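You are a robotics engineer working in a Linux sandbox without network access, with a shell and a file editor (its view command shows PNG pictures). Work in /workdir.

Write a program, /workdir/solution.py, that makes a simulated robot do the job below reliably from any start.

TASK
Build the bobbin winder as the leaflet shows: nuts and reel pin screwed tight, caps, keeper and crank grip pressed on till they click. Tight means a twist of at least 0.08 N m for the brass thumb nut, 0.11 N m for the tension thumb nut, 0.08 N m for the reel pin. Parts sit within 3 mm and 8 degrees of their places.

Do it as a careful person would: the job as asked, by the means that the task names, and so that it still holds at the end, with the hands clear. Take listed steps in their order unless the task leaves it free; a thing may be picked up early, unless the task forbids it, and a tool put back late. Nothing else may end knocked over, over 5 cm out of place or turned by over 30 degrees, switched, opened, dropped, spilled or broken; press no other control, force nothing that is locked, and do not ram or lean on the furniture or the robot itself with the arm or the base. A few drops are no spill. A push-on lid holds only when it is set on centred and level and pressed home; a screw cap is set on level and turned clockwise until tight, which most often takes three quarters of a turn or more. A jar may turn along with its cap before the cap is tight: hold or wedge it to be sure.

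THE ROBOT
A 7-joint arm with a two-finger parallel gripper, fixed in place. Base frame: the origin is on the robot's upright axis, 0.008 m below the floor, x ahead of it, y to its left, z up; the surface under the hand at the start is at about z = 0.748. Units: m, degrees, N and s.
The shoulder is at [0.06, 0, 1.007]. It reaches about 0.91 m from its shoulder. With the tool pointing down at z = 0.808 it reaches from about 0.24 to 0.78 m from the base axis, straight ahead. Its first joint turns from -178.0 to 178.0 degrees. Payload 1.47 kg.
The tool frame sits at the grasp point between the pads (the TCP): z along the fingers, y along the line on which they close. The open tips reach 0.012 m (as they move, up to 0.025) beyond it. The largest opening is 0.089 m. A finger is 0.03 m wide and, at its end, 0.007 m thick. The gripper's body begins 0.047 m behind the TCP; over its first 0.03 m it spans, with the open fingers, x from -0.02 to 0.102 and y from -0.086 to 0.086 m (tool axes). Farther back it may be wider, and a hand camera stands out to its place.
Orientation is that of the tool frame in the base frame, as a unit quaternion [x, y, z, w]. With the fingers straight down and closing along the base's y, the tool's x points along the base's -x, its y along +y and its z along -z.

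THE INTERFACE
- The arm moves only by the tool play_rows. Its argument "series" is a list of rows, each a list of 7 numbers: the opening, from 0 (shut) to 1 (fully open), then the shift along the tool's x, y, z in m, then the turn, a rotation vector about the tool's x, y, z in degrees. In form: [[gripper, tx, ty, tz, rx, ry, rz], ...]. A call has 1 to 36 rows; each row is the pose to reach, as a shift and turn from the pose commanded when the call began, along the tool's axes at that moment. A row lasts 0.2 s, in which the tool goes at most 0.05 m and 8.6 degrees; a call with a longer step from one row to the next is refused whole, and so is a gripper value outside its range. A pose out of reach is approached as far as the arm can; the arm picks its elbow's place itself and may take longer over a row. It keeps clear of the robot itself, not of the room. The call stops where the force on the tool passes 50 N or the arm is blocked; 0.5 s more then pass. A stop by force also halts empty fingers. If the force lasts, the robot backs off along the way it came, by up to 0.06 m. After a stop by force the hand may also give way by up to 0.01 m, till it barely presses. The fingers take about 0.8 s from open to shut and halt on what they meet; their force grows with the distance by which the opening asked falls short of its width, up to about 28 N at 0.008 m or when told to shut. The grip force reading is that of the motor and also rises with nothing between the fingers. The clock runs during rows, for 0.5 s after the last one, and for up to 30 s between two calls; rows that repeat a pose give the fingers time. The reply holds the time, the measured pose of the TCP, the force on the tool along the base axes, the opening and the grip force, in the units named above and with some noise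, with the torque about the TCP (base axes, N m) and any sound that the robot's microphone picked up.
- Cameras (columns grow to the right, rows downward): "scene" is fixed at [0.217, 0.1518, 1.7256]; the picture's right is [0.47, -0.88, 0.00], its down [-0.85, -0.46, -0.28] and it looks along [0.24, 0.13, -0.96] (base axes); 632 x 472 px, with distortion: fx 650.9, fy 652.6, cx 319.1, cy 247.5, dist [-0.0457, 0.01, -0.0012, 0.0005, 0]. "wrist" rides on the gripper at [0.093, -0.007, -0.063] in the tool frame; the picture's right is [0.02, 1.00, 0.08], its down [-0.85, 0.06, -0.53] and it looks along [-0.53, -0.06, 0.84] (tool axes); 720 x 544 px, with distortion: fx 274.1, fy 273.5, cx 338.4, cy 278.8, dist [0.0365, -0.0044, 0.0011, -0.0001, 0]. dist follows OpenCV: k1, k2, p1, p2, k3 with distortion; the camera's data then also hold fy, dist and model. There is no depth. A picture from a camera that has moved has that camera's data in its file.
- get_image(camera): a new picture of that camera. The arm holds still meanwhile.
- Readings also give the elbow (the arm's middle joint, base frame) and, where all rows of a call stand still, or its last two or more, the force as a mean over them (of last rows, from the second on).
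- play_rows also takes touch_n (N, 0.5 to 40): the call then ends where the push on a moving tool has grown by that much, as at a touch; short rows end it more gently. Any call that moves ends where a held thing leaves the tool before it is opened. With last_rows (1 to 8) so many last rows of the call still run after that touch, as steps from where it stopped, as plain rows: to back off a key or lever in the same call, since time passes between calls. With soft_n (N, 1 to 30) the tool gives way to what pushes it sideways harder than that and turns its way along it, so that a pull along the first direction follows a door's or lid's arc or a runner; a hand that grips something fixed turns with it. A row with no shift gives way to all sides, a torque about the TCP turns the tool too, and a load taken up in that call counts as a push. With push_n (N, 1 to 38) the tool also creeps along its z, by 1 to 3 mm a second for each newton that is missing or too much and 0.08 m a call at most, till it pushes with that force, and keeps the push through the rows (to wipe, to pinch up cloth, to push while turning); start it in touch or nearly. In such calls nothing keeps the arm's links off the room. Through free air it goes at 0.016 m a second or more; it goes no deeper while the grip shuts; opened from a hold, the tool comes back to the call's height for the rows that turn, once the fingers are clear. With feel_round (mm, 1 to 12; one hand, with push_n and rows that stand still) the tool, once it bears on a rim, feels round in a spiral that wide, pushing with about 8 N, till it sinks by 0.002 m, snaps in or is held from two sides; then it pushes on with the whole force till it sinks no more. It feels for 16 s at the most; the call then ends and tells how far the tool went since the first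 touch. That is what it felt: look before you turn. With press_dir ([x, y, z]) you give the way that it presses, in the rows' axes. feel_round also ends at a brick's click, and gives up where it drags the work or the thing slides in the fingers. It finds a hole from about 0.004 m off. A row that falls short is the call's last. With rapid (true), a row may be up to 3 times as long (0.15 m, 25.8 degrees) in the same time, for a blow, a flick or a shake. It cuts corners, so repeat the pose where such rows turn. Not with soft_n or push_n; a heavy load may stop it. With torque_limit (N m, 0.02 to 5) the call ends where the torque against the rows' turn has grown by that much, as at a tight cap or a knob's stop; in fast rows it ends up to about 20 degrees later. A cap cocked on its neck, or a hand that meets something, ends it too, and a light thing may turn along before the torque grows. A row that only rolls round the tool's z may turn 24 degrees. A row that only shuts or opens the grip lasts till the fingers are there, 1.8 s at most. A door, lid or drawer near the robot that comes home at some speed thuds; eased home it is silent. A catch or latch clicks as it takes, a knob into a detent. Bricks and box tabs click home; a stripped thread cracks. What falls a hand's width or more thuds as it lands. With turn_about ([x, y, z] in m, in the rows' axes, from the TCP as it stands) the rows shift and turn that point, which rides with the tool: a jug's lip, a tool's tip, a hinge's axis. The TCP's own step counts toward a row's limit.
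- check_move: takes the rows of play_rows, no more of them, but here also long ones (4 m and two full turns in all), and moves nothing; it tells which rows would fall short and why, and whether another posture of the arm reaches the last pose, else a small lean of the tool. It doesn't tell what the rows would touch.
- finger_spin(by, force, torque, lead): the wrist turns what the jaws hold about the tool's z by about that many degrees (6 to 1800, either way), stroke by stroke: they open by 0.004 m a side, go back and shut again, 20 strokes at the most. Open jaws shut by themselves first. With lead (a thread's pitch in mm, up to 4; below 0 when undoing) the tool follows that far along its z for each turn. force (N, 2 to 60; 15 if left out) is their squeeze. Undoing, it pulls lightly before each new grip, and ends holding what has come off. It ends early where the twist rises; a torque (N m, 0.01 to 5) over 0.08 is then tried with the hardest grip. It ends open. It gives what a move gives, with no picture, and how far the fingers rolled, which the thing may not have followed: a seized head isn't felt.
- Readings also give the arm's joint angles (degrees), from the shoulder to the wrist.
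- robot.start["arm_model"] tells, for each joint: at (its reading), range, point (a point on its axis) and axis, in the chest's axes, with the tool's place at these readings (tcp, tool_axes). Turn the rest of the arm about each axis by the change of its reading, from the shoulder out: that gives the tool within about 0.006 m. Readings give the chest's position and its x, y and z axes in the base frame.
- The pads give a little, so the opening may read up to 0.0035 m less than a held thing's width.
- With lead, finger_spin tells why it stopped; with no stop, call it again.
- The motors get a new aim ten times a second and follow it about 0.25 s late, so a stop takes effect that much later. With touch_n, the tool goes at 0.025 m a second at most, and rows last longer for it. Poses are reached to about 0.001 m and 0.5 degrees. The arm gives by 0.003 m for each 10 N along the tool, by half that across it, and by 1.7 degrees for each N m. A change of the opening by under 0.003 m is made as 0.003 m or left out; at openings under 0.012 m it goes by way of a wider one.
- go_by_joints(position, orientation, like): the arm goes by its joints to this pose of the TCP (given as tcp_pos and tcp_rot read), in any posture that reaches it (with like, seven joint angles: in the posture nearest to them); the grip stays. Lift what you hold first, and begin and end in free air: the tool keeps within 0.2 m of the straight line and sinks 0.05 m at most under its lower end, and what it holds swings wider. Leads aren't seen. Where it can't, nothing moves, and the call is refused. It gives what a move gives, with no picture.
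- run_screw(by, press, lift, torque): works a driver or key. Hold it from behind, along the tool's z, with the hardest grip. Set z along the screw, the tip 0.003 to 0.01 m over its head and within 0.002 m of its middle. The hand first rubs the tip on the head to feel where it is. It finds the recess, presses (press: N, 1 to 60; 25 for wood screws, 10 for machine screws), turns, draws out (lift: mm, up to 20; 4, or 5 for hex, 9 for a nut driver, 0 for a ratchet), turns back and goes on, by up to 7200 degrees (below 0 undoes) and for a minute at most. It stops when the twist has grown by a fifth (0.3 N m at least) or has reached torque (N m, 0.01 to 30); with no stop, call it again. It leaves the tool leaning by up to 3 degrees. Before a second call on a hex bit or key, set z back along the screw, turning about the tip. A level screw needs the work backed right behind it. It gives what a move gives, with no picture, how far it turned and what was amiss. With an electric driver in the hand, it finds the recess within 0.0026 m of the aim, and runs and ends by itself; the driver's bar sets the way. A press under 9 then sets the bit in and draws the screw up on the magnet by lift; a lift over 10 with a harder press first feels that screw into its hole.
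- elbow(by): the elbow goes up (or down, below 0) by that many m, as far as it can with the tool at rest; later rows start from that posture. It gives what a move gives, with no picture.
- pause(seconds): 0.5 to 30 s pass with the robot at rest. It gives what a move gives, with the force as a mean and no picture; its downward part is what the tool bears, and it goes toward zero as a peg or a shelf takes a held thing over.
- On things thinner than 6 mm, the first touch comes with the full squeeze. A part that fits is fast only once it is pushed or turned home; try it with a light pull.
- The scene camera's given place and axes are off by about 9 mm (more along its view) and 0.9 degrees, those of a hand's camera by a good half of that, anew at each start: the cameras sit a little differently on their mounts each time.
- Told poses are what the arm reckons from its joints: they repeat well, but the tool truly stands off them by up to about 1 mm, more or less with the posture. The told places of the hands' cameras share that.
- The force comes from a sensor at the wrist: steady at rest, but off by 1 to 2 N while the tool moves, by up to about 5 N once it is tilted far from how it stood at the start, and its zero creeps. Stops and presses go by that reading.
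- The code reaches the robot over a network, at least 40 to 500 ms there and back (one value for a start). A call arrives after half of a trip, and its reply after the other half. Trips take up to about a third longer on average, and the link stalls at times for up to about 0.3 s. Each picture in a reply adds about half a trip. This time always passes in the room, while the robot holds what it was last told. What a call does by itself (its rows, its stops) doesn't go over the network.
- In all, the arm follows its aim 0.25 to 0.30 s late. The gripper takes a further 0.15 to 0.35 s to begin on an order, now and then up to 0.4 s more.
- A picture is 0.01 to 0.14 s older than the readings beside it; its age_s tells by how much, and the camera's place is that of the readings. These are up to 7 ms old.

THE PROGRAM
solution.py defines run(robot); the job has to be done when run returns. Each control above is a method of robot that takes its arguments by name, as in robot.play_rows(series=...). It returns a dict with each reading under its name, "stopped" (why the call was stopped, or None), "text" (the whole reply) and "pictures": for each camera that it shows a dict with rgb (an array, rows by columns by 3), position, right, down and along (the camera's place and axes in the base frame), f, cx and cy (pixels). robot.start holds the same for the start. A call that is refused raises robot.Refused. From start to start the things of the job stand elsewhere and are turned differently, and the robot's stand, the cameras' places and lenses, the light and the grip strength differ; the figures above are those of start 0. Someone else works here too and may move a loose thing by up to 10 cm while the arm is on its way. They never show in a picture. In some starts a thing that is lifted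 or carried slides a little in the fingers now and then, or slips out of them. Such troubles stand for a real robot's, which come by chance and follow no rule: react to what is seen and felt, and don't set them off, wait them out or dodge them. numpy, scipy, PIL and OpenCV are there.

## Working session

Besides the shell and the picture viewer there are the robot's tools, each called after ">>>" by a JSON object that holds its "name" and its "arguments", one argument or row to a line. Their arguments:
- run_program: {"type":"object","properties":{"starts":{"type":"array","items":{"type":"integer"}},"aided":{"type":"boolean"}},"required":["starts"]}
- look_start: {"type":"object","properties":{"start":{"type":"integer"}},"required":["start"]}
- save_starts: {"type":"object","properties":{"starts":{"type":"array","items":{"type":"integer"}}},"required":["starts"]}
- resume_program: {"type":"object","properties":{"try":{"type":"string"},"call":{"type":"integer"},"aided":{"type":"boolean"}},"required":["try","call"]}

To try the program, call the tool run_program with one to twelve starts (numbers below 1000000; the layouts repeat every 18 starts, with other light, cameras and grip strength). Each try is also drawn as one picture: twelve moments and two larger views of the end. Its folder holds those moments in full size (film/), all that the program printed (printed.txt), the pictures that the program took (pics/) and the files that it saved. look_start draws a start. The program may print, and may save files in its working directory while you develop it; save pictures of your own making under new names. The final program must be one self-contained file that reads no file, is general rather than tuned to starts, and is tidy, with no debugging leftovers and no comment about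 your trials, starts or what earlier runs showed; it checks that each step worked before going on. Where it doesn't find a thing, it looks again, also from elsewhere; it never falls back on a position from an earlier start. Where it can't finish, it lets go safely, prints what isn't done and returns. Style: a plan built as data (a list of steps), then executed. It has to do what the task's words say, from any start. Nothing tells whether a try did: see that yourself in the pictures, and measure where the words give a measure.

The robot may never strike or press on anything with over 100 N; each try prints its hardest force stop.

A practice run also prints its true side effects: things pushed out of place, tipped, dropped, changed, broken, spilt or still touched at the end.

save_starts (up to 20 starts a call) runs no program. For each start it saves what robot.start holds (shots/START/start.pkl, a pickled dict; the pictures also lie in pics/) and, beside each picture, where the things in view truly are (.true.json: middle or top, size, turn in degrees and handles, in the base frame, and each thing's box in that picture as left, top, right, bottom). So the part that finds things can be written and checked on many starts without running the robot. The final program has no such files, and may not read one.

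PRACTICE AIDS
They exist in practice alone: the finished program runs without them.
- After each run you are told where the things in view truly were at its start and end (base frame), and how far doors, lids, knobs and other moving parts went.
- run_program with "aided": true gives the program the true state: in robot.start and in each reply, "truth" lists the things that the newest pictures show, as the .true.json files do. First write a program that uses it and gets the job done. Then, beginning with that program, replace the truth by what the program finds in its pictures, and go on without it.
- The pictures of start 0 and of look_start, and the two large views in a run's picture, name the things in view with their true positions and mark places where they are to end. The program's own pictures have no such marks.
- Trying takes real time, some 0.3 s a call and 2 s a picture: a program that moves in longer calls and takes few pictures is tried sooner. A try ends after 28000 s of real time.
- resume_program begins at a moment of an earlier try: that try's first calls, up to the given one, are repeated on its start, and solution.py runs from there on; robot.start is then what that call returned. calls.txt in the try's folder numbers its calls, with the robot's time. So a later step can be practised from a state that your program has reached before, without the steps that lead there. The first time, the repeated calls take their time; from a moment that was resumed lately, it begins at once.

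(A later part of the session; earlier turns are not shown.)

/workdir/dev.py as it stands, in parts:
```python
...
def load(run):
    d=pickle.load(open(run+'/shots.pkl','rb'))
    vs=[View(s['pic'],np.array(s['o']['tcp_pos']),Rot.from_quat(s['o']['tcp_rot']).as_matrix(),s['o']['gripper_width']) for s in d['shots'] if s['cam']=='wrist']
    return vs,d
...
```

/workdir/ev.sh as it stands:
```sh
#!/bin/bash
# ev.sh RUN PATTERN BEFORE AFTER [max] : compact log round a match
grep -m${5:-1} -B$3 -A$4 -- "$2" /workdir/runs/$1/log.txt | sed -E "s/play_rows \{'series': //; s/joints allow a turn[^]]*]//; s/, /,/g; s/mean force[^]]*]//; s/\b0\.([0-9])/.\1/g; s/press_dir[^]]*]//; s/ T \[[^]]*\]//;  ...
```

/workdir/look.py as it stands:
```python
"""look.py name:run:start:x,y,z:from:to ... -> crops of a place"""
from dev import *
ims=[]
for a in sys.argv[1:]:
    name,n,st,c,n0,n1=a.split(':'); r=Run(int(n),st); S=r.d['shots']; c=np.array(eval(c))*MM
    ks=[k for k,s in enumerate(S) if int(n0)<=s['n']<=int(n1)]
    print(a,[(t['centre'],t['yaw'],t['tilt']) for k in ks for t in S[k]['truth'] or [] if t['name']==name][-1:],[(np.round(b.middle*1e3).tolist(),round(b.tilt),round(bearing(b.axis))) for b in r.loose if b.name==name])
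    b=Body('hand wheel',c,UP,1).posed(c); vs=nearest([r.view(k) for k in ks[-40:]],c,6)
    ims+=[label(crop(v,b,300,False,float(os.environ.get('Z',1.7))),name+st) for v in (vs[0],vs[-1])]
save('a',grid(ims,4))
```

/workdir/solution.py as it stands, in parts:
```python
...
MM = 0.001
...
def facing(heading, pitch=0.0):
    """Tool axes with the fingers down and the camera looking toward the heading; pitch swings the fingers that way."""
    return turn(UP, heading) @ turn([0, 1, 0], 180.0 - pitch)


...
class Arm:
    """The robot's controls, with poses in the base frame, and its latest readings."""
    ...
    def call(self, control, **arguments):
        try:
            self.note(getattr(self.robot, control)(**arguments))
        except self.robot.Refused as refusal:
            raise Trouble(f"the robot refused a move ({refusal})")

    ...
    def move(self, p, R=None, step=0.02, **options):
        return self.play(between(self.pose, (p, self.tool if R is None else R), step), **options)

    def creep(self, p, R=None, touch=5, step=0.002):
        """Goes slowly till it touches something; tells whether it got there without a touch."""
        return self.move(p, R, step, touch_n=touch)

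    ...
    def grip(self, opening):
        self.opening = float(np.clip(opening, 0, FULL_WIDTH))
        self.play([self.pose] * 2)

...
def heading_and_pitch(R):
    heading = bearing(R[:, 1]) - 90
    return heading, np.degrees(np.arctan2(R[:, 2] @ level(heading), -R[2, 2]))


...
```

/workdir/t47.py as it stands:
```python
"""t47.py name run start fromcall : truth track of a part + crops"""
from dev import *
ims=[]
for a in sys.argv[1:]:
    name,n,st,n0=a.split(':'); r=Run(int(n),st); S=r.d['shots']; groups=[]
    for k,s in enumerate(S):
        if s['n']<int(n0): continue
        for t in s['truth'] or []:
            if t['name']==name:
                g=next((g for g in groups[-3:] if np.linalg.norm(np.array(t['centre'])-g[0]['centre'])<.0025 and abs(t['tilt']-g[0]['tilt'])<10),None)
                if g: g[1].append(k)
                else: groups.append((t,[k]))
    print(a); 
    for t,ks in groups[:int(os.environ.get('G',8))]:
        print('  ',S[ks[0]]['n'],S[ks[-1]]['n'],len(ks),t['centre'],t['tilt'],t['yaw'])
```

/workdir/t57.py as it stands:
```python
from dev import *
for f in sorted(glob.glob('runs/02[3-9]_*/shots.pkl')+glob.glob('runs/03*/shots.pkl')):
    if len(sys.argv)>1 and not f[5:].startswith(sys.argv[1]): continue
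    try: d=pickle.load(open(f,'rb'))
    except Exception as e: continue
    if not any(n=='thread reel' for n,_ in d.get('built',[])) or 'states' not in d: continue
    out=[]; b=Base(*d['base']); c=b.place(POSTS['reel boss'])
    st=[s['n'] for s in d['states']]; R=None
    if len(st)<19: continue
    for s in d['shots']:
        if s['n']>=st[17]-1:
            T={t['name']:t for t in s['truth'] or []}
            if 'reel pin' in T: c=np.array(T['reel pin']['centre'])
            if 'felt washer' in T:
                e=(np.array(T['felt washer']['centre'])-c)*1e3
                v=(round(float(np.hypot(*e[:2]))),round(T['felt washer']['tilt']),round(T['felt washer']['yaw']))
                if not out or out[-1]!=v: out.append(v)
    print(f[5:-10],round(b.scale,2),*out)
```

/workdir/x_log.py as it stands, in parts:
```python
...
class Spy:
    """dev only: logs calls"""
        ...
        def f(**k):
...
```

>>> {"name": "run_program", "arguments": {
  "starts": [3050,3051,3052,3053,3054,3055,3056,3060,3061,3062],
  "aided": true
}}

```text
start 3050: the program ran to its end; ended at 1795 s after 796 calls; force stops 0; side effects: none; picture: runs/048_start3050/film.png
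truly, at the start (base frame, m): winder base middle [0.417, -0.174, 0.771], turned 163.0 degrees; spacer collar middle [0.237, -0.091, 0.749], turned -9.0 degrees; spacer collar middle [0.241, -0.13, 0.749], turned 93.0 degrees; spacer collar middle [0.334, 0.045, 0.755], turned 4.0 degrees; hand wheel middle [0.518, 0.05, 0.764], turned 57.0 degrees; idler wheel middle [0.49, -0.278, 0.752], turned 129.0 degrees; spindle pulley middle [0.386, 0.018, 0.767], turned -25.0 degrees; bobbin middle [0.252, -0.461, 0.751], turned 150.0 degrees; tension disc middle [0.359, -0.38, 0.76], turned 89.0 degrees; tension disc middle [0.363, -0.45, 0.76], turned 77.0 degrees; tension spring middle [0.252, -0.32, 0.751], turned 66.0 degrees; felt washer middle [0.482, -0.443, 0.76], turned -104.0 degrees; thread reel middle [0.294, -0.29, 0.769], turned 2.0 degrees; brass thumb nut middle [0.257, -0.181, 0.75], turned 10.0 degrees; crank grip middle [0.362, -0.026, 0.758], turned -58.0 degrees; idler cap middle [0.455, 0.047, 0.757], turned 85.0 degrees
truly, at the end (base frame, m): winder base middle [0.417, -0.173, 0.771], turned 163.0 degrees; spacer collar middle [0.408, -0.171, 0.763], turned -38.0 degrees; hand wheel middle [0.485, -0.194, 0.781], turned 165.0 degrees; idler wheel middle [0.436, -0.179, 0.774], turned 41.0 degrees; spindle pulley middle [0.408, -0.171, 0.783], turned -51.0 degrees; bobbin middle [0.408, -0.171, 0.785], turned 120.0 degrees; tension disc middle [0.375, -0.142, 0.769], turned 119.0 degrees; tension disc middle [0.375, -0.142, 0.772], turned 115.0 degrees; tension spring middle [0.375, -0.141, 0.779], turned 50.0 degrees; thread reel middle [0.328, -0.163, 0.806], turned 15.0 degrees; brass thumb nut middle [0.486, -0.194, 0.794], turned -6.0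 degrees; crank grip middle [0.462, -0.188, 0.791], turned -29.0 degrees; idler cap middle [0.436, -0.179, 0.788], turned 28.0 degrees; bobbin keeper middle [0.408, -0.171, 0.798], turned -91.0 degrees; tension thumb nut middle [0.375, -0.142, 0.791], turned 74.0 degrees; reel cap middle [0.328, -0.164, 0.836], turned -38.0 degrees
brass thumb nut: tight at 0.27 N m
crank grip: the arm stopped short (stopped in row 5: the held thing left the tool; the commanded pose is now the measured one)
tension thumb nut: tight at 0.21 N m
reel pin: tight at 0.20 N m
The bobbin winder is built.

start 3051: the program ran to its end; ended at 1623 s after 711 calls; force stops 0; side effects: none; picture: runs/048_start3051/film.png
truly, at the start (base frame, m): winder base middle [0.45, 0.29, 0.769], turned -49.0 degrees; spacer collar middle [0.42, 0.092, 0.748], turned 120.0 degrees; spacer collar middle [0.302, 0.239, 0.748], turned -93.0 degrees; spacer collar middle [0.509, 0.355, 0.748], turned 154.0 degrees; hand wheel middle [0.322, 0.472, 0.762], turned -100.0 degrees; idler wheel middle [0.261, 0.396, 0.757], turned 99.0 degrees; spindle pulley middle [0.224, 0.469, 0.76], turned 63.0 degrees; bobbin middle [0.749, 0.196, 0.75], turned 68.0 degrees; tension disc middle [0.523, 0.066, 0.758], turned 129.0 degrees; tension disc middle [0.572, 0.027, 0.758], turned -22.0 degrees; tension spring middle [0.319, 0.203, 0.75], turned 142.0 degrees; felt washer middle [0.641, 0.112, 0.759], turned 152.0 degrees; thread reel middle [0.607, 0.152, 0.772], turned 120.0 degrees; brass thumb nut middle [0.13, 0.315, 0.755], turned -175.0 degrees; crank grip middle [0.221, 0.379, 0.757], turned -71.0 degrees; idler cap middle [0.227, 0.415, 0.756], turned 175.0 degrees
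truly, at the end (base frame, m): winder base middle [0.448, 0.288, 0.769], turned -49.0 degrees; hand wheel middle [0.405, 0.337, 0.777], turned -50.0 degrees; idler wheel middle [0.436, 0.301, 0.772], turned 40.0 degrees; spindle pulley middle [0.454, 0.282, 0.78], turned 57.0 degrees; bobbin middle [0.454, 0.282, 0.782], turned 82.0 degrees; tension disc middle [0.465, 0.242, 0.767], turned 143.0 degrees; tension disc middle [0.466, 0.243, 0.769], turned -2.0 degrees; tension spring middle [0.465, 0.243, 0.776], turned 135.0 degrees; thread reel middle [0.513, 0.237, 0.801], turned 131.0 degrees; brass thumb nut middle [0.405, 0.337, 0.79], turned -159.0 degrees; crank grip middle [0.419, 0.321, 0.787], turned -120.0 degrees; idler cap middle [0.436, 0.301, 0.784], turned -132.0 degrees; bobbin keeper middle [0.454, 0.282, 0.794], turned 158.0 degrees; tension thumb nut middle [0.465, 0.242, 0.787], turned 101.0 degrees; reel cap middle [0.513, 0.237, 0.829], turned -117.0 degrees; winder leaflet middle [0.575, 0.432, 0.887], turned -42.0 degrees
brass thumb nut: tight at 0.16 N m
tension thumb nut: tight at 0.29 N m
reel pin: tight at 0.19 N m
The bobbin winder is built.

start 3052: the program ran to its end; ended at 1709 s after 764 calls; force stops 0; side effects: none; picture: runs/048_start3052/film.png
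truly, at the start (base frame, m): winder base middle [0.419, -0.142, 0.773], turned -97.0 degrees; spacer collar middle [0.505, -0.051, 0.753], turned 71.0 degrees; spacer collar middle [0.257, 0.126, 0.753], turned -9.0 degrees; spacer collar middle [0.239, -0.229, 0.753], turned 136.0 degrees; hand wheel middle [0.459, 0.118, 0.767], turned -14.0 degrees; idler wheel middle [0.252, -0.086, 0.756], turned 145.0 degrees; spindle pulley middle [0.258, 0.161, 0.764], turned -158.0 degrees; bobbin middle [0.302, -0.294, 0.76], turned -73.0 degrees; tension disc middle [0.356, -0.308, 0.763], turned 88.0 degrees; tension disc middle [0.358, -0.371, 0.763], turned -87.0 degrees; tension spring middle [0.335, -0.216, 0.755], turned 124.0 degrees; felt washer middle [0.467, -0.368, 0.763], turned -77.0 degrees; thread reel middle [0.33, -0.172, 0.771], turned -70.0 degrees; brass thumb nut middle [0.362, -0.09, 0.754], turned 121.0 degrees; crank grip middle [0.463, -0.005, 0.756], turned -14.0 degrees; idler cap middle [0.251, -0.002, 0.755], turned -179.0 degrees
truly, at the end (base frame, m): winder base middle [0.417, -0.141, 0.773], turned -97.0 degrees; spacer collar middle [0.416, -0.149, 0.766], turned 70.0 degrees; hand wheel middle [0.425, -0.076, 0.782], turned -95.0 degrees; idler wheel middle [0.419, -0.123, 0.776], turned -152.0 degrees; spindle pulley middle [0.416, -0.15, 0.785], turned 144.0 degrees; bobbin middle [0.417, -0.15, 0.787], turned -11.0 degrees; tension disc middle [0.395, -0.184, 0.771], turned 124.0 degrees; tension disc middle [0.395, -0.184, 0.774], turned -64.0 degrees; tension spring middle [0.395, -0.184, 0.781], turned 140.0 degrees; felt washer middle [0.423, -0.224, 0.781], turned -121.0 degrees; thread reel middle [0.423, -0.223,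 0.805], turned -66.0 degrees; brass thumb nut middle [0.425, -0.076, 0.794], turned 178.0 degrees; crank grip middle [0.422, -0.098, 0.792], turned 101.0 degrees; idler cap middle [0.419, -0.123, 0.789], turned 85.0 degrees; bobbin keeper middle [0.416, -0.15, 0.798], turned 149.0 degrees; tension thumb nut middle [0.395, -0.185, 0.792], turned 21.0 degrees
brass thumb nut: tight at 0.22 N m
tension thumb nut: tight at 0.23 N m
reel pin: tight at 0.16 N m
The bobbin winder is built.

start 3053: the program ran to its end; ended at 1590 s after 724 calls; force stops 0; side effects: none; picture: runs/048_start3053/film.png
truly, at the start (base frame, m): winder base middle [0.481, 0.235, 0.77], turned -41.0 degrees; spacer collar middle [0.461, 0.375, 0.748], turned 97.0 degrees; spacer collar middle [0.216, 0.391, 0.751], turned -109.0 degrees; spacer collar middle [0.199, 0.266, 0.748], turned 168.0 degrees; hand wheel middle [0.289, 0.225, 0.76], turned 143.0 degrees; idler wheel middle [0.329, 0.143, 0.751], turned -63.0 degrees; spindle pulley middle [0.348, 0.332, 0.766], turned -58.0 degrees; bobbin middle [0.413, 0.09, 0.749], turned 127.0 degrees; tension disc middle [0.538, 0.05, 0.758], turned 146.0 degrees; tension disc middle [0.589, 0.002, 0.758], turned -38.0 degrees; tension spring middle [0.44, 0.126, 0.75], turned -163.0 degrees; felt washer middle [0.669, 0.089, 0.759], turned 155.0 degrees; thread reel middle [0.535, 0.308, 0.768], turned -88.0 degrees; brass thumb nut middle [0.373, 0.186, 0.749], turned -27.0 degrees; crank grip middle [0.284, 0.32, 0.756], turned -54.0 degrees; idler cap middle [0.595, 0.146, 0.756], turned -34.0 degrees
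truly, at the end (base frame, m): winder base middle [0.48, 0.235, 0.77], turned -41.0 degrees; spacer collar middle [0.487, 0.229, 0.762], turned 71.0 degrees; hand wheel middle [0.427, 0.283, 0.779], turned -45.0 degrees; idler wheel middle [0.465, 0.248, 0.773], turned -24.0 degrees; spindle pulley middle [0.487, 0.229, 0.782], turned -79.0 degrees; bobbin middle [0.487, 0.23, 0.784], turned 177.0 degrees; tension disc middle [0.505, 0.189, 0.768], turned 154.0 degrees; tension disc middle [0.505, 0.189, 0.771], turned -20.0 degrees; tension spring middle [0.505, 0.189, 0.778], turned -162.0 degrees; thread reel middle [0.556, 0.189, 0.804], turned -98.0 degrees; brass thumb nut middle [0.427, 0.283, 0.793], turned 11.0 degrees; crank grip middle [0.443, 0.266, 0.79], turned 4.0 degrees; idler cap middle [0.466, 0.248, 0.787], turned -34.0 degrees; bobbin keeper middle [0.487, 0.229, 0.797], turned -27.0 degrees; tension thumb nut middle [0.505, 0.189, 0.79], turned 4.0 degrees; reel cap middle [0.557, 0.189, 0.835], turned -2.0 degrees
brass thumb nut: tight at 0.30 N m
tension thumb nut: tight at 0.24 N m
reel pin: tight at 0.18 N m
The bobbin winder is built.

start 3054: the program ran to its end; ended at 1483 s after 688 calls; force stops 0; side effects: none; picture: runs/048_start3054/film.png
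truly, at the start (base frame, m): winder base middle [0.449, 0.315, 0.77], turned -44.0 degrees; spacer collar middle [0.328, 0.327, 0.749], turned -120.0 degrees; spacer collar middle [0.311, 0.387, 0.749], turned 159.0 degrees; spacer collar middle [0.26, 0.449, 0.755], turned -155.0 degrees; hand wheel middle [0.433, 0.464, 0.758], turned -46.0 degrees; idler wheel middle [0.244, 0.301, 0.752], turned 57.0 degrees; spindle pulley middle [0.358, 0.24, 0.761], turned 145.0 degrees; bobbin middle [0.473, 0.193, 0.751], turned 149.0 degrees; tension disc middle [0.495, 0.116, 0.759], turned -47.0 degrees; tension disc middle [0.545, 0.075, 0.759], turned -49.0 degrees; tension spring middle [0.568, 0.136, 0.757], turned -24.0 degrees; felt washer middle [0.615, 0.159, 0.76], turned -49.0 degrees; thread reel middle [0.372, 0.166, 0.768], turned -79.0 degrees; brass thumb nut middle [0.174, 0.433, 0.757], turned 110.0 degrees; crank grip middle [0.526, 0.352, 0.752], turned -4.0 degrees; idler cap middle [0.413, 0.242, 0.751], turned 107.0 degrees
truly, at the end (base frame, m): winder base middle [0.448, 0.315, 0.77], turned -44.0 degrees; hand wheel middle [0.401, 0.361, 0.778], turned -45.0 degrees; idler wheel middle [0.435, 0.327, 0.773], turned 62.0 degrees; spindle pulley middle [0.454, 0.309, 0.781], turned 142.0 degrees; bobbin middle [0.454, 0.309, 0.783], turned -153.0 degrees; tension disc middle [0.468, 0.271, 0.768], turned -30.0 degrees; tension disc middle [0.468, 0.271, 0.77], turned -27.0 degrees; tension spring middle [0.469, 0.27, 0.777], turned -12.0 degrees; felt washer middle [0.526, 0.273, 0.777], turned -50.0 degrees; thread reel middle [0.517, 0.269, 0.801], turned -74.0 degrees; brass thumb nut middle [0.401, 0.361, 0.791], turned 52.0 degrees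; crank grip middle [0.417, 0.346, 0.788], turned 120.0 degrees; idler cap middle [0.435, 0.327, 0.785], turned 131.0 degrees; bobbin keeper middle [0.454, 0.309, 0.795], turned -63.0 degrees; tension thumb nut middle [0.469, 0.271, 0.788], turned 134.0 degrees; reel pin middle [0.517, 0.269, 0.796], turned 114.0 degrees
brass thumb nut: tight at 0.24 N m
tension thumb nut: tight at 0.21 N m
reel pin: tight at 0.17 N m
The bobbin winder is built, but the felt washer is off its seat.

start 3055: the program ran to its end; ended at 1721 s after 714 calls; force stops 0; side effects: none; picture: runs/048_start3055/film.png
truly, at the start (base frame, m): winder base middle [0.504, 0.22, 0.758], turned -3.0 degrees; spacer collar middle [0.721, 0.519, 0.736], turned -40.0 degrees; spacer collar middle [0.611, 0.554, 0.736], turned -149.0 degrees; spacer collar middle [0.495, 0.322, 0.736], turned 103.0 degrees; hand wheel middle [0.491, 0.453, 0.752], turned -70.0 degrees; idler wheel middle [0.625, 0.364, 0.739], turned -59.0 degrees; spindle pulley middle [0.601, 0.435, 0.755], turned -151.0 degrees; bobbin middle [0.462, 0.36, 0.738], turned -7.0 degrees; tension disc middle [0.448, 0.067, 0.747], turned -94.0 degrees; tension disc middle [0.447, -0.003, 0.747], turned -73.0 degrees; tension spring middle [0.648, 0.244, 0.738], turned -13.0 degrees; felt washer middle [0.566, -0.005, 0.747], turned -74.0 degrees; thread reel middle [0.748, -0.019, 0.756], turned 126.0 degrees; brass thumb nut middle [0.569, 0.328, 0.738], turned -43.0 degrees; crank grip middle [0.661, 0.177, 0.739], turned -15.0 degrees; idler cap middle [0.447, 0.525, 0.744], turned 12.0 degrees
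truly, at the end (base frame, m): winder base middle [0.503, 0.219, 0.758], turned -2.0 degrees; spacer collar middle [0.512, 0.219, 0.75], turned -42.0 degrees; hand wheel middle [0.431, 0.223, 0.768], turned -3.0 degrees; idler wheel middle [0.483, 0.22, 0.762], turned -124.0 degrees; spindle pulley middle [0.512, 0.219, 0.771], turned -82.0 degrees; bobbin middle [0.512, 0.219, 0.773], turned 49.0 degrees; tension disc middle [0.552, 0.199, 0.756], turned -77.0 degrees; tension disc middle [0.552, 0.199, 0.759], turned -47.0 degrees; tension spring middle [0.552, 0.198, 0.767], turned -110.0 degrees; thread reel middle [0.593, 0.232, 0.793], turned -105.0 degrees; brass thumb nut middle [0.431, 0.223, 0.781], turned -5.0 degrees; crank grip middle [0.455, 0.221, 0.778], turned 134.0 degrees; idler cap middle [0.483, 0.22, 0.776], turned -33.0 degrees; bobbin keeper middle [0.512, 0.219, 0.786], turned -28.0 degrees; tension thumb nut middle [0.552, 0.199, 0.779], turned -67.0 degrees; reel cap middle [0.592, 0.232, 0.824], turned 154.0 degrees
brass thumb nut: tight at 0.16 N m
tension thumb nut: tight at 0.23 N m
reel pin: tight at 0.18 N m
The bobbin winder is built.

start 3056: the program ran to its end; ended at 1678 s after 682 calls; force stops 0; side effects: none; picture: runs/048_start3056/film.png
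truly, at the start (base frame, m): winder base middle [0.442, -0.176, 0.758], turned -85.0 degrees; spacer collar middle [0.26, 0.09, 0.742], turned 9.0 degrees; spacer collar middle [0.296, -0.172, 0.736], turned -12.0 degrees; spacer collar middle [0.37, 0.096, 0.742], turned -4.0 degrees; hand wheel middle [0.513, 0.079, 0.751], turned -46.0 degrees; idler wheel middle [0.301, -0.038, 0.745], turned 176.0 degrees; spindle pulley middle [0.239, -0.184, 0.749], turned 38.0 degrees; bobbin middle [0.326, -0.214, 0.738], turned -79.0 degrees; tension disc middle [0.345, -0.358, 0.747], turned 99.0 degrees; tension disc middle [0.35, -0.429, 0.747], turned 84.0 degrees; tension spring middle [0.555, -0.408, 0.744], turned -2.0 degrees; felt washer middle [0.471, -0.417, 0.748], turned -90.0 degrees; thread reel middle [0.321, -0.294, 0.756], turned 120.0 degrees; brass thumb nut middle [0.362, -0.171, 0.738], turned 94.0 degrees; crank grip middle [0.352, -0.112, 0.739], turned 55.0 degrees; idler cap middle [0.264, -0.094, 0.738], turned -126.0 degrees
truly, at the end (base frame, m): winder base middle [0.441, -0.176, 0.758], turned -86.0 degrees; spacer collar middle [0.442, -0.185, 0.751], turned -42.0 degrees; hand wheel middle [0.436, -0.104, 0.768], turned -85.0 degrees; idler wheel middle [0.44, -0.156, 0.762], turned -149.0 degrees; spindle pulley middle [0.442, -0.185, 0.771], turned 38.0 degrees; bobbin middle [0.442, -0.185, 0.773], turned -13.0 degrees; tension disc middle [0.427, -0.227, 0.756], turned 125.0 degrees; tension disc middle [0.427, -0.228, 0.759], turned 108.0 degrees; tension spring middle [0.427, -0.227, 0.767], turned 26.0 degrees; thread reel middle [0.464, -0.264, 0.794], turned 134.0 degrees; brass thumb nut middle [0.436, -0.103, 0.782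], turned 3.0 degrees; crank grip middle [0.438, -0.128, 0.779], turned 173.0 degrees; idler cap middle [0.44, -0.156, 0.776], turned -118.0 degrees; bobbin keeper middle [0.442, -0.185, 0.786], turned -106.0 degrees; tension thumb nut middle [0.426, -0.227, 0.779], turned -74.0 degrees; reel cap middle [0.465, -0.264, 0.825], turned -134.0 degrees
brass thumb nut: tight at 0.19 N m
tension thumb nut: tight at 0.22 N m
reel pin: tight at 0.17 N m
The bobbin winder is built.

start 3060: the program ran to its end; ended at 1504 s after 744 calls; force stops 0; side effects: none; picture: runs/048_start3060/film.png
truly, at the start (base frame, m): winder base middle [0.467, 0.29, 0.774], turned -34.0 degrees; spacer collar middle [0.394, 0.24, 0.752], turned -127.0 degrees; spacer collar middle [0.491, 0.424, 0.752], turned 7.0 degrees; spacer collar middle [0.485, 0.377, 0.752], turned 163.0 degrees; hand wheel middle [0.348, 0.512, 0.767], turned -33.0 degrees; idler wheel middle [0.379, 0.446, 0.761], turned -25.0 degrees; spindle pulley middle [0.325, 0.232, 0.764], turned 177.0 degrees; bobbin middle [0.322, 0.308, 0.754], turned -35.0 degrees; tension disc middle [0.524, 0.107, 0.763], turned 135.0 degrees; tension disc middle [0.572, 0.056, 0.763], turned -34.0 degrees; tension spring middle [0.46, 0.144, 0.754], turned 15.0 degrees; felt washer middle [0.661, 0.137, 0.763], turned -36.0 degrees; thread reel middle [0.564, 0.326, 0.772], turned -66.0 degrees; brass thumb nut middle [0.444, 0.605, 0.753], turned -54.0 degrees; crank grip middle [0.614, 0.28, 0.755], turned 136.0 degrees; idler cap middle [0.261, 0.319, 0.76], turned 96.0 degrees
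truly, at the end (base frame, m): winder base middle [0.466, 0.288, 0.774], turned -35.0 degrees; hand wheel middle [0.408, 0.33, 0.784], turned -36.0 degrees; idler wheel middle [0.45, 0.3, 0.778], turned -22.0 degrees; spindle pulley middle [0.474, 0.283, 0.787], turned 137.0 degrees; bobbin middle [0.474, 0.284, 0.789], turned -60.0 degrees; tension disc middle [0.496, 0.245, 0.772], turned 160.0 degrees; tension disc middle [0.496, 0.245, 0.775], turned -11.0 degrees; tension spring middle [0.497, 0.246, 0.783], turned 23.0 degrees; thread reel middle [0.549, 0.251, 0.809], turned -60.0 degrees; brass thumb nut middle [0.407, 0.33, 0.797], turned 15.0 degrees; crank grip middle [0.427, 0.316, 0.794], turned -13.0 degrees; idler cap middle [0.45, 0.3, 0.792], turned 112.0 degrees; bobbin keeper middle [0.474, 0.283, 0.802], turned 99.0 degrees; tension thumb nut middle [0.496, 0.244, 0.795], turned -160.0 degrees; reel cap middle [0.548, 0.25, 0.84], turned 36.0 degrees; winder parts board middle [0.595, 0.125, 0.757], turned -48.0 degrees
spindle pulley: the spindle pulley is no longer where it was
brass thumb nut: tight at 0.29 N m
crank grip: the crank grip is no longer where it was
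tension thumb nut: tight at 0.22 N m
reel pin: tight at 0.20 N m
The bobbin winder is built.

start 3061: the program ran to its end; ended at 1504 s after 683 calls; force stops 0; side effects: none; picture: runs/048_start3061/film.png
truly, at the start (base frame, m): winder base middle [0.498, 0.259, 0.765], turned -140.0 degrees; spacer collar middle [0.252, 0.285, 0.743], turned -22.0 degrees; spacer collar middle [0.362, 0.294, 0.743], turned 131.0 degrees; spacer collar middle [0.484, 0.121, 0.743], turned 52.0 degrees; hand wheel middle [0.434, 0.396, 0.758], turned -81.0 degrees; idler wheel middle [0.275, 0.414, 0.752], turned 160.0 degrees; spindle pulley middle [0.351, 0.247, 0.755], turned -135.0 degrees; bobbin middle [0.595, 0.231, 0.745], turned -96.0 degrees; tension disc middle [0.582, 0.117, 0.754], turned 140.0 degrees; tension disc middle [0.632, 0.068, 0.754], turned 147.0 degrees; tension spring middle [0.626, 0.34, 0.745], turned -24.0 degrees; felt washer middle [0.715, 0.153, 0.754], turned -27.0 degrees; thread reel middle [0.653, 0.294, 0.763], turned 38.0 degrees; brass thumb nut middle [0.541, 0.427, 0.745], turned -110.0 degrees; crank grip middle [0.416, 0.441, 0.752], turned 48.0 degrees; idler cap middle [0.493, 0.596, 0.745], turned 120.0 degrees
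truly, at the end (base frame, m): winder base middle [0.498, 0.259, 0.765], turned -141.0 degrees; hand wheel middle [0.553, 0.305, 0.775], turned -140.0 degrees; idler wheel middle [0.513, 0.271, 0.769], turned -120.0 degrees; spindle pulley middle [0.491, 0.253, 0.778], turned -147.0 degrees; bobbin middle [0.491, 0.253, 0.779], turned -166.0 degrees; tension disc middle [0.448, 0.242, 0.763], turned 158.0 degrees; tension disc middle [0.447, 0.242, 0.766], turned 175.0 degrees; thread reel middle [0.441, 0.191, 0.8], turned 97.0 degrees; brass thumb nut middle [0.553, 0.304, 0.788], turned 36.0 degrees; crank grip middle [0.535, 0.29, 0.785], turned -172.0 degrees; idler cap middle [0.513, 0.271, 0.782], turned 3.0 degrees; bobbin keeper middle [0.491, 0.253, 0.792], turned 47.0 degrees; tension thumb nut middle [0.448, 0.242, 0.785], turned 66.0 degrees; reel cap middle [0.44, 0.19, 0.83], turned -163.0 degrees; winder parts board middle [0.651, 0.138, 0.748], turned -44.0 degrees; winder parts board middle [0.366, 0.417, 0.742], turned -52.0 degrees
brass thumb nut: tight at 0.27 N m
tension thumb nut: tight at 0.24 N m
reel pin: tight at 0.21 N m
The bobbin winder is built.

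start 3062: the program ran to its end; ended at 1775 s after 797 calls; force stops 0; side effects: none; picture: runs/048_start3062/film.png
truly, at the start (base frame, m): winder base middle [0.397, -0.285, 0.761], turned -95.0 degrees; spacer collar middle [0.313, -0.179, 0.74], turned 142.0 degrees; spacer collar middle [0.336, -0.145, 0.74], turned 101.0 degrees; spacer collar middle [0.26, -0.004, 0.743], turned -35.0 degrees; hand wheel middle [0.506, -0.029, 0.755], turned 101.0 degrees; idler wheel middle [0.49, -0.22, 0.743], turned -19.0 degrees; spindle pulley middle [0.317, -0.24, 0.751], turned 95.0 degrees; bobbin middle [0.269, -0.299, 0.742], turned 24.0 degrees; tension disc middle [0.288, -0.461, 0.75], turned -112.0 degrees; tension disc middle [0.286, -0.529, 0.75], turned -88.0 degrees; tension spring middle [0.304, -0.367, 0.742], turned 66.0 degrees; felt washer middle [0.4, -0.531, 0.75], turned 69.0 degrees; thread reel middle [0.229, -0.347, 0.759], turned 69.0 degrees; brass thumb nut middle [0.477, -0.38, 0.741], turned -114.0 degrees; crank grip middle [0.237, -0.244, 0.743], turned -87.0 degrees; idler cap middle [0.221, -0.025, 0.742], turned -54.0 degrees
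truly, at the end (base frame, m): winder base middle [0.396, -0.285, 0.761], turned -95.0 degrees; hand wheel middle [0.402, -0.217, 0.77], turned -95.0 degrees; idler wheel middle [0.398, -0.266, 0.764], turned -174.0 degrees; spindle pulley middle [0.396, -0.294, 0.773], turned 91.0 degrees; bobbin middle [0.396, -0.294, 0.775], turned 90.0 degrees; tension disc middle [0.375, -0.331, 0.759], turned -97.0 degrees; tension disc middle [0.375, -0.331, 0.762], turned -81.0 degrees; tension spring middle [0.375, -0.331, 0.769], turned 68.0 degrees; thread reel middle [0.406, -0.371, 0.794], turned 84.0 degrees; brass thumb nut middle [0.402, -0.217, 0.783], turned 123.0 degrees; crank grip middle [0.4, -0.24, 0.78], turned -51.0 degrees; idler cap middle [0.398, -0.267, 0.777], turned -108.0 degrees; bobbin keeper middle [0.396, -0.294, 0.787], turned -173.0 degrees; tension thumb nut middle [0.375, -0.331, 0.78], turned -71.0 degrees; reel cap middle [0.405, -0.371, 0.824], turned -16.0 degrees; winder parts board middle [0.347, -0.497, 0.744], turned -92.0 degrees
missing ['spacer collar']
brass thumb nut: tight at 0.25 N m
tension thumb nut: tight at 0.21 N m
reel pin: tight at 0.16 N m
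The bobbin winder is built.
```

```bash
cd /workdir; python3 t57.py 048; grep -h "^# remedy" runs/048*/log.txt | cut -c10- | tr '\n' ';'; W=150 ./ev.sh 048_start3054 "STEP felt washer" 0 44 | grep -v PIC
```

```text
[0.5  0.35] askew 0.00;[0.75 0.28] askew 0.00;[0.68 0.24] askew 0.00;[0.62 0.41] askew 0.00;[0.72 0.24] askew 0.61;[0.56 0.28] askew 0.00;[0.63 0.43] askew 0.00;[0.67 0.31] askew 0.00;[0.71 0.27] askew 0.00;[0.72 0.28] askew 0.00;# STEP felt washer
# take felt washer 0 [] hold [ 0. 0. 24.01] [-140. 0.]
626 t1369 2} [.5167,.2688,.8754] h-125 p0 F [.9,-1.3,-.1] w .0356 .0 J18,17,12 
627 t1372 11} [.6153,.159,.8023] h-140 p0 F [.5,-1.6,.3] w .0356 .0 J11,32,5 
# seen [-.22 -.07]
629 t1374 4,touch_n: 5} [.6145,.1577,.7918] h-140 p0 F [.7,-1.5,.0] w .0356 .0 J11,33,5 
630 t1376 5,touch_n: 5} [.6149,.1581,.7822] h-140 p-0 F [.2,-1.5,.0] w .0356 .0 J11,33,5 
631 t1377 2} [.615,.1582,.7825] h-140 p-0 F [.3,-1.6,.3] w .0264 27.7 J11,33,5 
632 t1378 3} [.6142,.1579,.8075] h-140 p-0 F [.6,-1.6,.3] w .0264 28.1 J11,31,5 
633 t1383 17} [.5167,.2704,.8694] h-45 p-0 F [.4,-1.6,.2] w .0264 27.9 J7,19,25 
635 t1385 4,touch_n: 5} [.5164,.2689,.8613] h-44 p-0 F [.7,-1.1,.3] w .0264 28.4 J7,20,25 
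636 t1392 31,touch_n: 5} [.5166,.269,.8002] h-44 p-0 F [-.2,-2.0,2.9] w .0264 27.4 J8,26,23 
# left .33
637 t1392 1} [.5166,.2689,.8013] h-44 p-0 F [.6,-1.3,.1] w .0264 28.0 J8,26,23 
638 t1394 2} [.5166,.2689,.8013] h-44 p-0 F [.6,-1.2,.1] w .0332 .0 J8,26,23 
639 t1396 6} [.516,.2688,.8704] h-44 p-0 F [.9,-1.7,-.1] w .0332 .0 J6,19,26 
# onpost .0
# STEP thread reel
# take thread reel 0 [] hold [ 0. 0. 43.59] [-50. 0.]
641 t1398 2} [.5161,.2689,.8701] h-44 p-0 F [.6,-1.6,.0] w .04 .1 J6,19,26 
642 t1399 elbow {by: .2} [.5161,.2689,.8701] h-44 p-0 F [.7,-1.6,.2] w .04 .0 J6,19,26 out of reach,approached as far as the arm can: row 1
643 t1402 11} [.3717,.1656,.8298] h-50 p-0 F [.4,-1.6,-.1] w .04 .1 J2,-9,25 
# seen [ .36 -.15]
645 t1405 11,touch_n: 5} [.3732,.1662,.7997] h-50 p-0 F [.8,-1.3,.2] w .04 .0 J2,-3,26 
646 t1407 6,touch_n: 5} [.3721,.1656,.7896] h-50 p0 F [.4,-1.4,.3] w .04 .0 J1,-1,26 
647 t1409 2} [.3722,.1655,.7888] h-50 p0 F [.2,-1.2,.3] w .03 27.9 J1,-1,26 
648 t1410 3} [.372,.1653,.8142] h-50 p0 F [.3,-1.3,.2] w .03 28.0 J2,-6,26 
649 t1414 13} [.5161,.2682,.905] h-44 p0 F [.6,-1.7,.3] w .03 28.6 J6,15,25 
651 t1417 12,touch_n: 5} [.5168,.2694,.882] h-44 p0 F [.7,-1.4,.1] w .03 27.9 J7,18,25 
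652 t1424 29,touch_n: 5} [.5167,.2684,.8252] h-44 p0 F [.4,-1.6,.3] w .03 27.8 J8,23,23 
# left -.98
653 t1425 4,touch_n: 10} [.5168,.2686,.8226] h-44 p0 F [.4,-1.5,1.5] w .03 27.6 J8,23,23 
654 t1426 2} [.5169,.2688,.8216] h-44 p0 F [.7,-1.5,.5] w .0369 .0 J8,24,23 
655 t1428 5} [.5169,.2686,.871] h-44 p0 F [.4,-1.0,-.1] w .0369 .0 J7,19,25 
# onpost .0
657 t1430 2} [.5169,.2686,.8705] h-44 p0 F [.4,-1.1,.2] w .0888 .0 J7,19,25 
658 t1434 15} [.5109,.2559,.8592] h-135 p-0 F [.2,-1.3,.2] w .0888 .2 J17,16,13 
660 t1440 24} [.5185,.2824,.86] h60 p-0 F [.6,-1.5,.1] w .0888 .1 J39,20,-8 
```

```bash
cd /workdir; sed -i "s#glob.glob('runs/03\*/shots.pkl')#glob.glob('runs/0[3-9]*/shots.pkl')#" t57.py; python3 t57.py 0 | awk '{ if (NF>5) print; else printf "%s:%s ", substr($1,10), $2 }' | cut -c1-700; python3 t47.py "felt washer:048:3054:0"; Z=3 python3 look.py "felt washer:048:3054:517,269,777:634:662" >/dev/null 2>&1
```

```text
74:0.98 023_start78 1.03 (1, 0, -53) (0, 0, -53)
81:0.94 83:1.02 86:1.04 87:0.98 103:1.02 024_start1035 0.94 (2, 0, 114) (0, 0, 116)
024_start1052 1.03 (1, 0, 38) (1, 0, 39)
90:1.03 91:1.02 024_start933 0.98 (1, 0, 77) (0, 0, 76)
110:0.98 1833:0.98 1803:1.02 1810:0.94 026_start1845 0.94 (1, 0, 113) (0, 0, 113)
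026_start1847 1.02 (0, 0, 123) (11, 2, -168)
1854:1.03 1861:1.04 1879:1.04 026_start1891 1.02 (1, 0, -17) (1, 0, -16)
911:1.02 975:1.03 028_start3011 0.94 (1, 0, 141) (2, 0, 141)
3014:1.02 3017:1.02 028_start3018 0.94 (1, 0, -114) (1, 0, -141)
028_start3019 1.03 (0, 0, -97) (382, 23, -35)
028_start3020 1.04 (1, 0, -74) (5, 0, -75)
028_start3021 0.98 (0, 0, -161) (0, 0, -163)
3022:0.95 028_start3023 1.02 (6, 0, -60) (3, 13, -60) (2, 0, -58)
029_start3025 1.02 (0, 0, 13) (2, 0, 14)
029_start3026 0.98 (1, 0, 121) (1, 0, 122) (3, 0, 121)
029_start3027 1.02 (1, 0, -95) (0, 0, -107)
029_start3029 0.94 (0, 0, 89) (0, 0, 87)
3030:1.02 3031:1.04 3032:1.02 3033:0.94 3034:0.94 3035:1.03 034_start3036 0.94 (1, 0, -103) (1, 0, -102) (2, 0, -90)
3037:1.02 3038:1.04 3039:0.98 034_start3040 0.95 (1, 0, 53) (9, 1, 53) (11, 2, 52)
034_start3041 1.01 (1, 0, -19) (1, 0, -22)
3046:0.96 3050:1.02 048_start3051 0.94 (1, 0, 115) (1, 0, 116) (3, 0, 115)
048_start3052 0.95 (1, 0, -123) (1, 0, -121)
3053:1.02 048_start3054 0.94 (1, 0, 47) (10, 2, -50) (11, 2, -50)
3055:1.03 3056:1.04 048_start3060 1.04 (4, 0, 10) (1, 0, 9)
3061:1.02 3062:0.98 
felt washer:048:3054:0
   2 628 90 [0.615, 0.159, 0.76] 0 -49.0
   634 634 1 [0.516, 0.271, 0.847] 0 47.0
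   640 650 3 [0.516, 0.269, 0.778] 0 47.0
   656 688 7 [0.525, 0.273, 0.777] 2 -50.0
```

View /workdir/v/a.png

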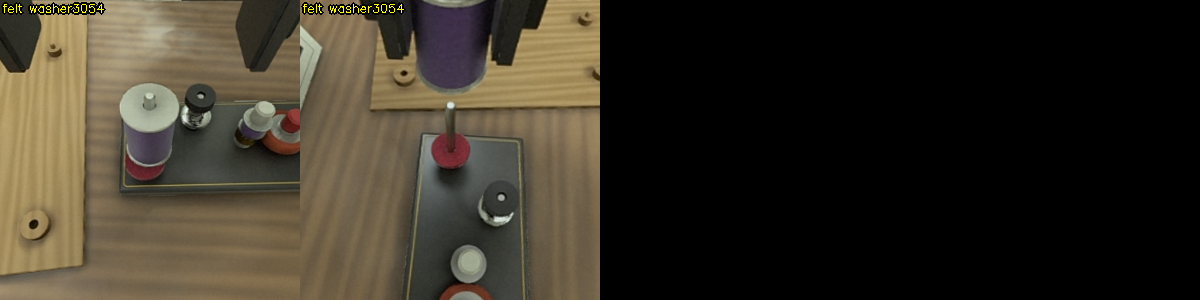

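>>> {"name": "save_starts", "arguments": {
  "starts": [3054]
}}

```text
shots/3054: start.pkl, pics/000_scene.true.json, pics/000_wrist.true.json
```

```bash
cd /workdir; cat > x_felt.py <<'E'
import os
def run(robot):
    robot=Spy(robot); st=pickle.load(open('/workdir/shots/3054/start.pkl','rb'))
    robot.start={**st,**{k:v for k,v in robot.start.items() if k!='pictures'}}; arm=Arm(robot); arm.opening=0
    z0,xy=0.8230,(0.5168,0.2688); h0=heading_and_pitch(arm.tool)[0]; R=facing(h0)
    at=lambda h: np.r_[xy,z0+h*MM]
    def see(tag):
        robot.get_image(camera='wrist'); robot.shots.clear(); T={t['name']:t for t in robot.truth}; f=T.get('felt washer')
        e=f and np.hypot(*(np.array(f['centre'])[:2]-xy))*1e3
        print(tag,*(['%.0f %d'%(e,f['yaw'])] if f else []),end='|',flush=True); return f and e>4
    for k in range(30):
        arm.move(at(3),R,step=.008); arm.creep(at(-1.5),R,touch=10,step=MM); F=arm.force[2]
        arm.grip(.037); arm.move(at(0),R); arm.grip(0); arm.move(at(45),R)
        if see('%.0fN'%F) or arm.width<.02: break
        arm.call('pause',seconds=25)
E
cat src/*.py x_log.py x_felt.py > solution.py
```

```text
(no output)
```

>>> {"name": "resume_program", "arguments": {
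  "try": "048_start3054",
  "call": 651,
  "aided": true
}}

```text
start 3054: the program ran to its end; ended at 2469 s after 240 calls; force stops 0; side effects: bw reel is still touched; picture: runs/050_start3054/film.png
truly, at the start (base frame, m): winder base middle [0.449, 0.315, 0.77], turned -44.0 degrees; spacer collar middle [0.328, 0.327, 0.749], turned -120.0 degrees; spacer collar middle [0.311, 0.387, 0.749], turned 159.0 degrees; spacer collar middle [0.26, 0.449, 0.755], turned -155.0 degrees; hand wheel middle [0.433, 0.464, 0.758], turned -46.0 degrees; idler wheel middle [0.244, 0.301, 0.752], turned 57.0 degrees; spindle pulley middle [0.358, 0.24, 0.761], turned 145.0 degrees; bobbin middle [0.473, 0.193, 0.751], turned 149.0 degrees; tension disc middle [0.495, 0.116, 0.759], turned -47.0 degrees; tension disc middle [0.545, 0.075, 0.759], turned -49.0 degrees; tension spring middle [0.568, 0.136, 0.757], turned -24.0 degrees; felt washer middle [0.615, 0.159, 0.76], turned -49.0 degrees; thread reel middle [0.372, 0.166, 0.768], turned -79.0 degrees; brass thumb nut middle [0.174, 0.433, 0.757], turned 110.0 degrees; crank grip middle [0.526, 0.352, 0.752], turned -4.0 degrees; idler cap middle [0.413, 0.242, 0.751], turned 107.0 degrees
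truly, at the end (base frame, m): winder base middle [0.448, 0.315, 0.77], turned -44.0 degrees; hand wheel middle [0.401, 0.361, 0.778], turned -45.0 degrees; idler wheel middle [0.435, 0.327, 0.773], turned 62.0 degrees; spindle pulley middle [0.454, 0.309, 0.781], turned 142.0 degrees; bobbin middle [0.454, 0.309, 0.783], turned -153.0 degrees; tension disc middle [0.468, 0.271, 0.768], turned -30.0 degrees; tension disc middle [0.468, 0.271, 0.77], turned -27.0 degrees; tension spring middle [0.469, 0.271, 0.777], turned -12.0 degrees; felt washer middle [0.517, 0.269, 0.824], turned 41.0 degrees; thread reel middle [0.517, 0.269, 0.848], turned -79.0 degrees; brass thumb nut middle [0.401, 0.361, 0.791], turned 52.0 degrees; crank grip middle [0.417, 0.346, 0.788], turned 120.0 degrees; idler cap middle [0.435, 0.327, 0.785], turned 131.0 degrees; bobbin keeper middle [0.454, 0.309, 0.795], turned -63.0 degrees; tension thumb nut middle [0.468, 0.271, 0.788], turned 135.0 degrees; reel pin middle [0.516, 0.269, 0.796], turned 114.0 degrees
2N 1 47|3N 1 44|3N 1 44|3N 1 44|2N 1 45|3N 1 44|3N 0 43|3N 0 43|4N 1 42|1N 1 42|2N 0 42|2N 0 42|4N 0 42|2N 1 43|4N 1 43|2N 1 42|3N 1 41|2N 1 42|3N 1 42|4N 1 42|3N 1 42|2N 1 42|5N 1 40|-0N 0 40|2N 0 40|3N 1 40|-0N 1 41|1N 1 41|4N 0 41|4N 0 41|
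```

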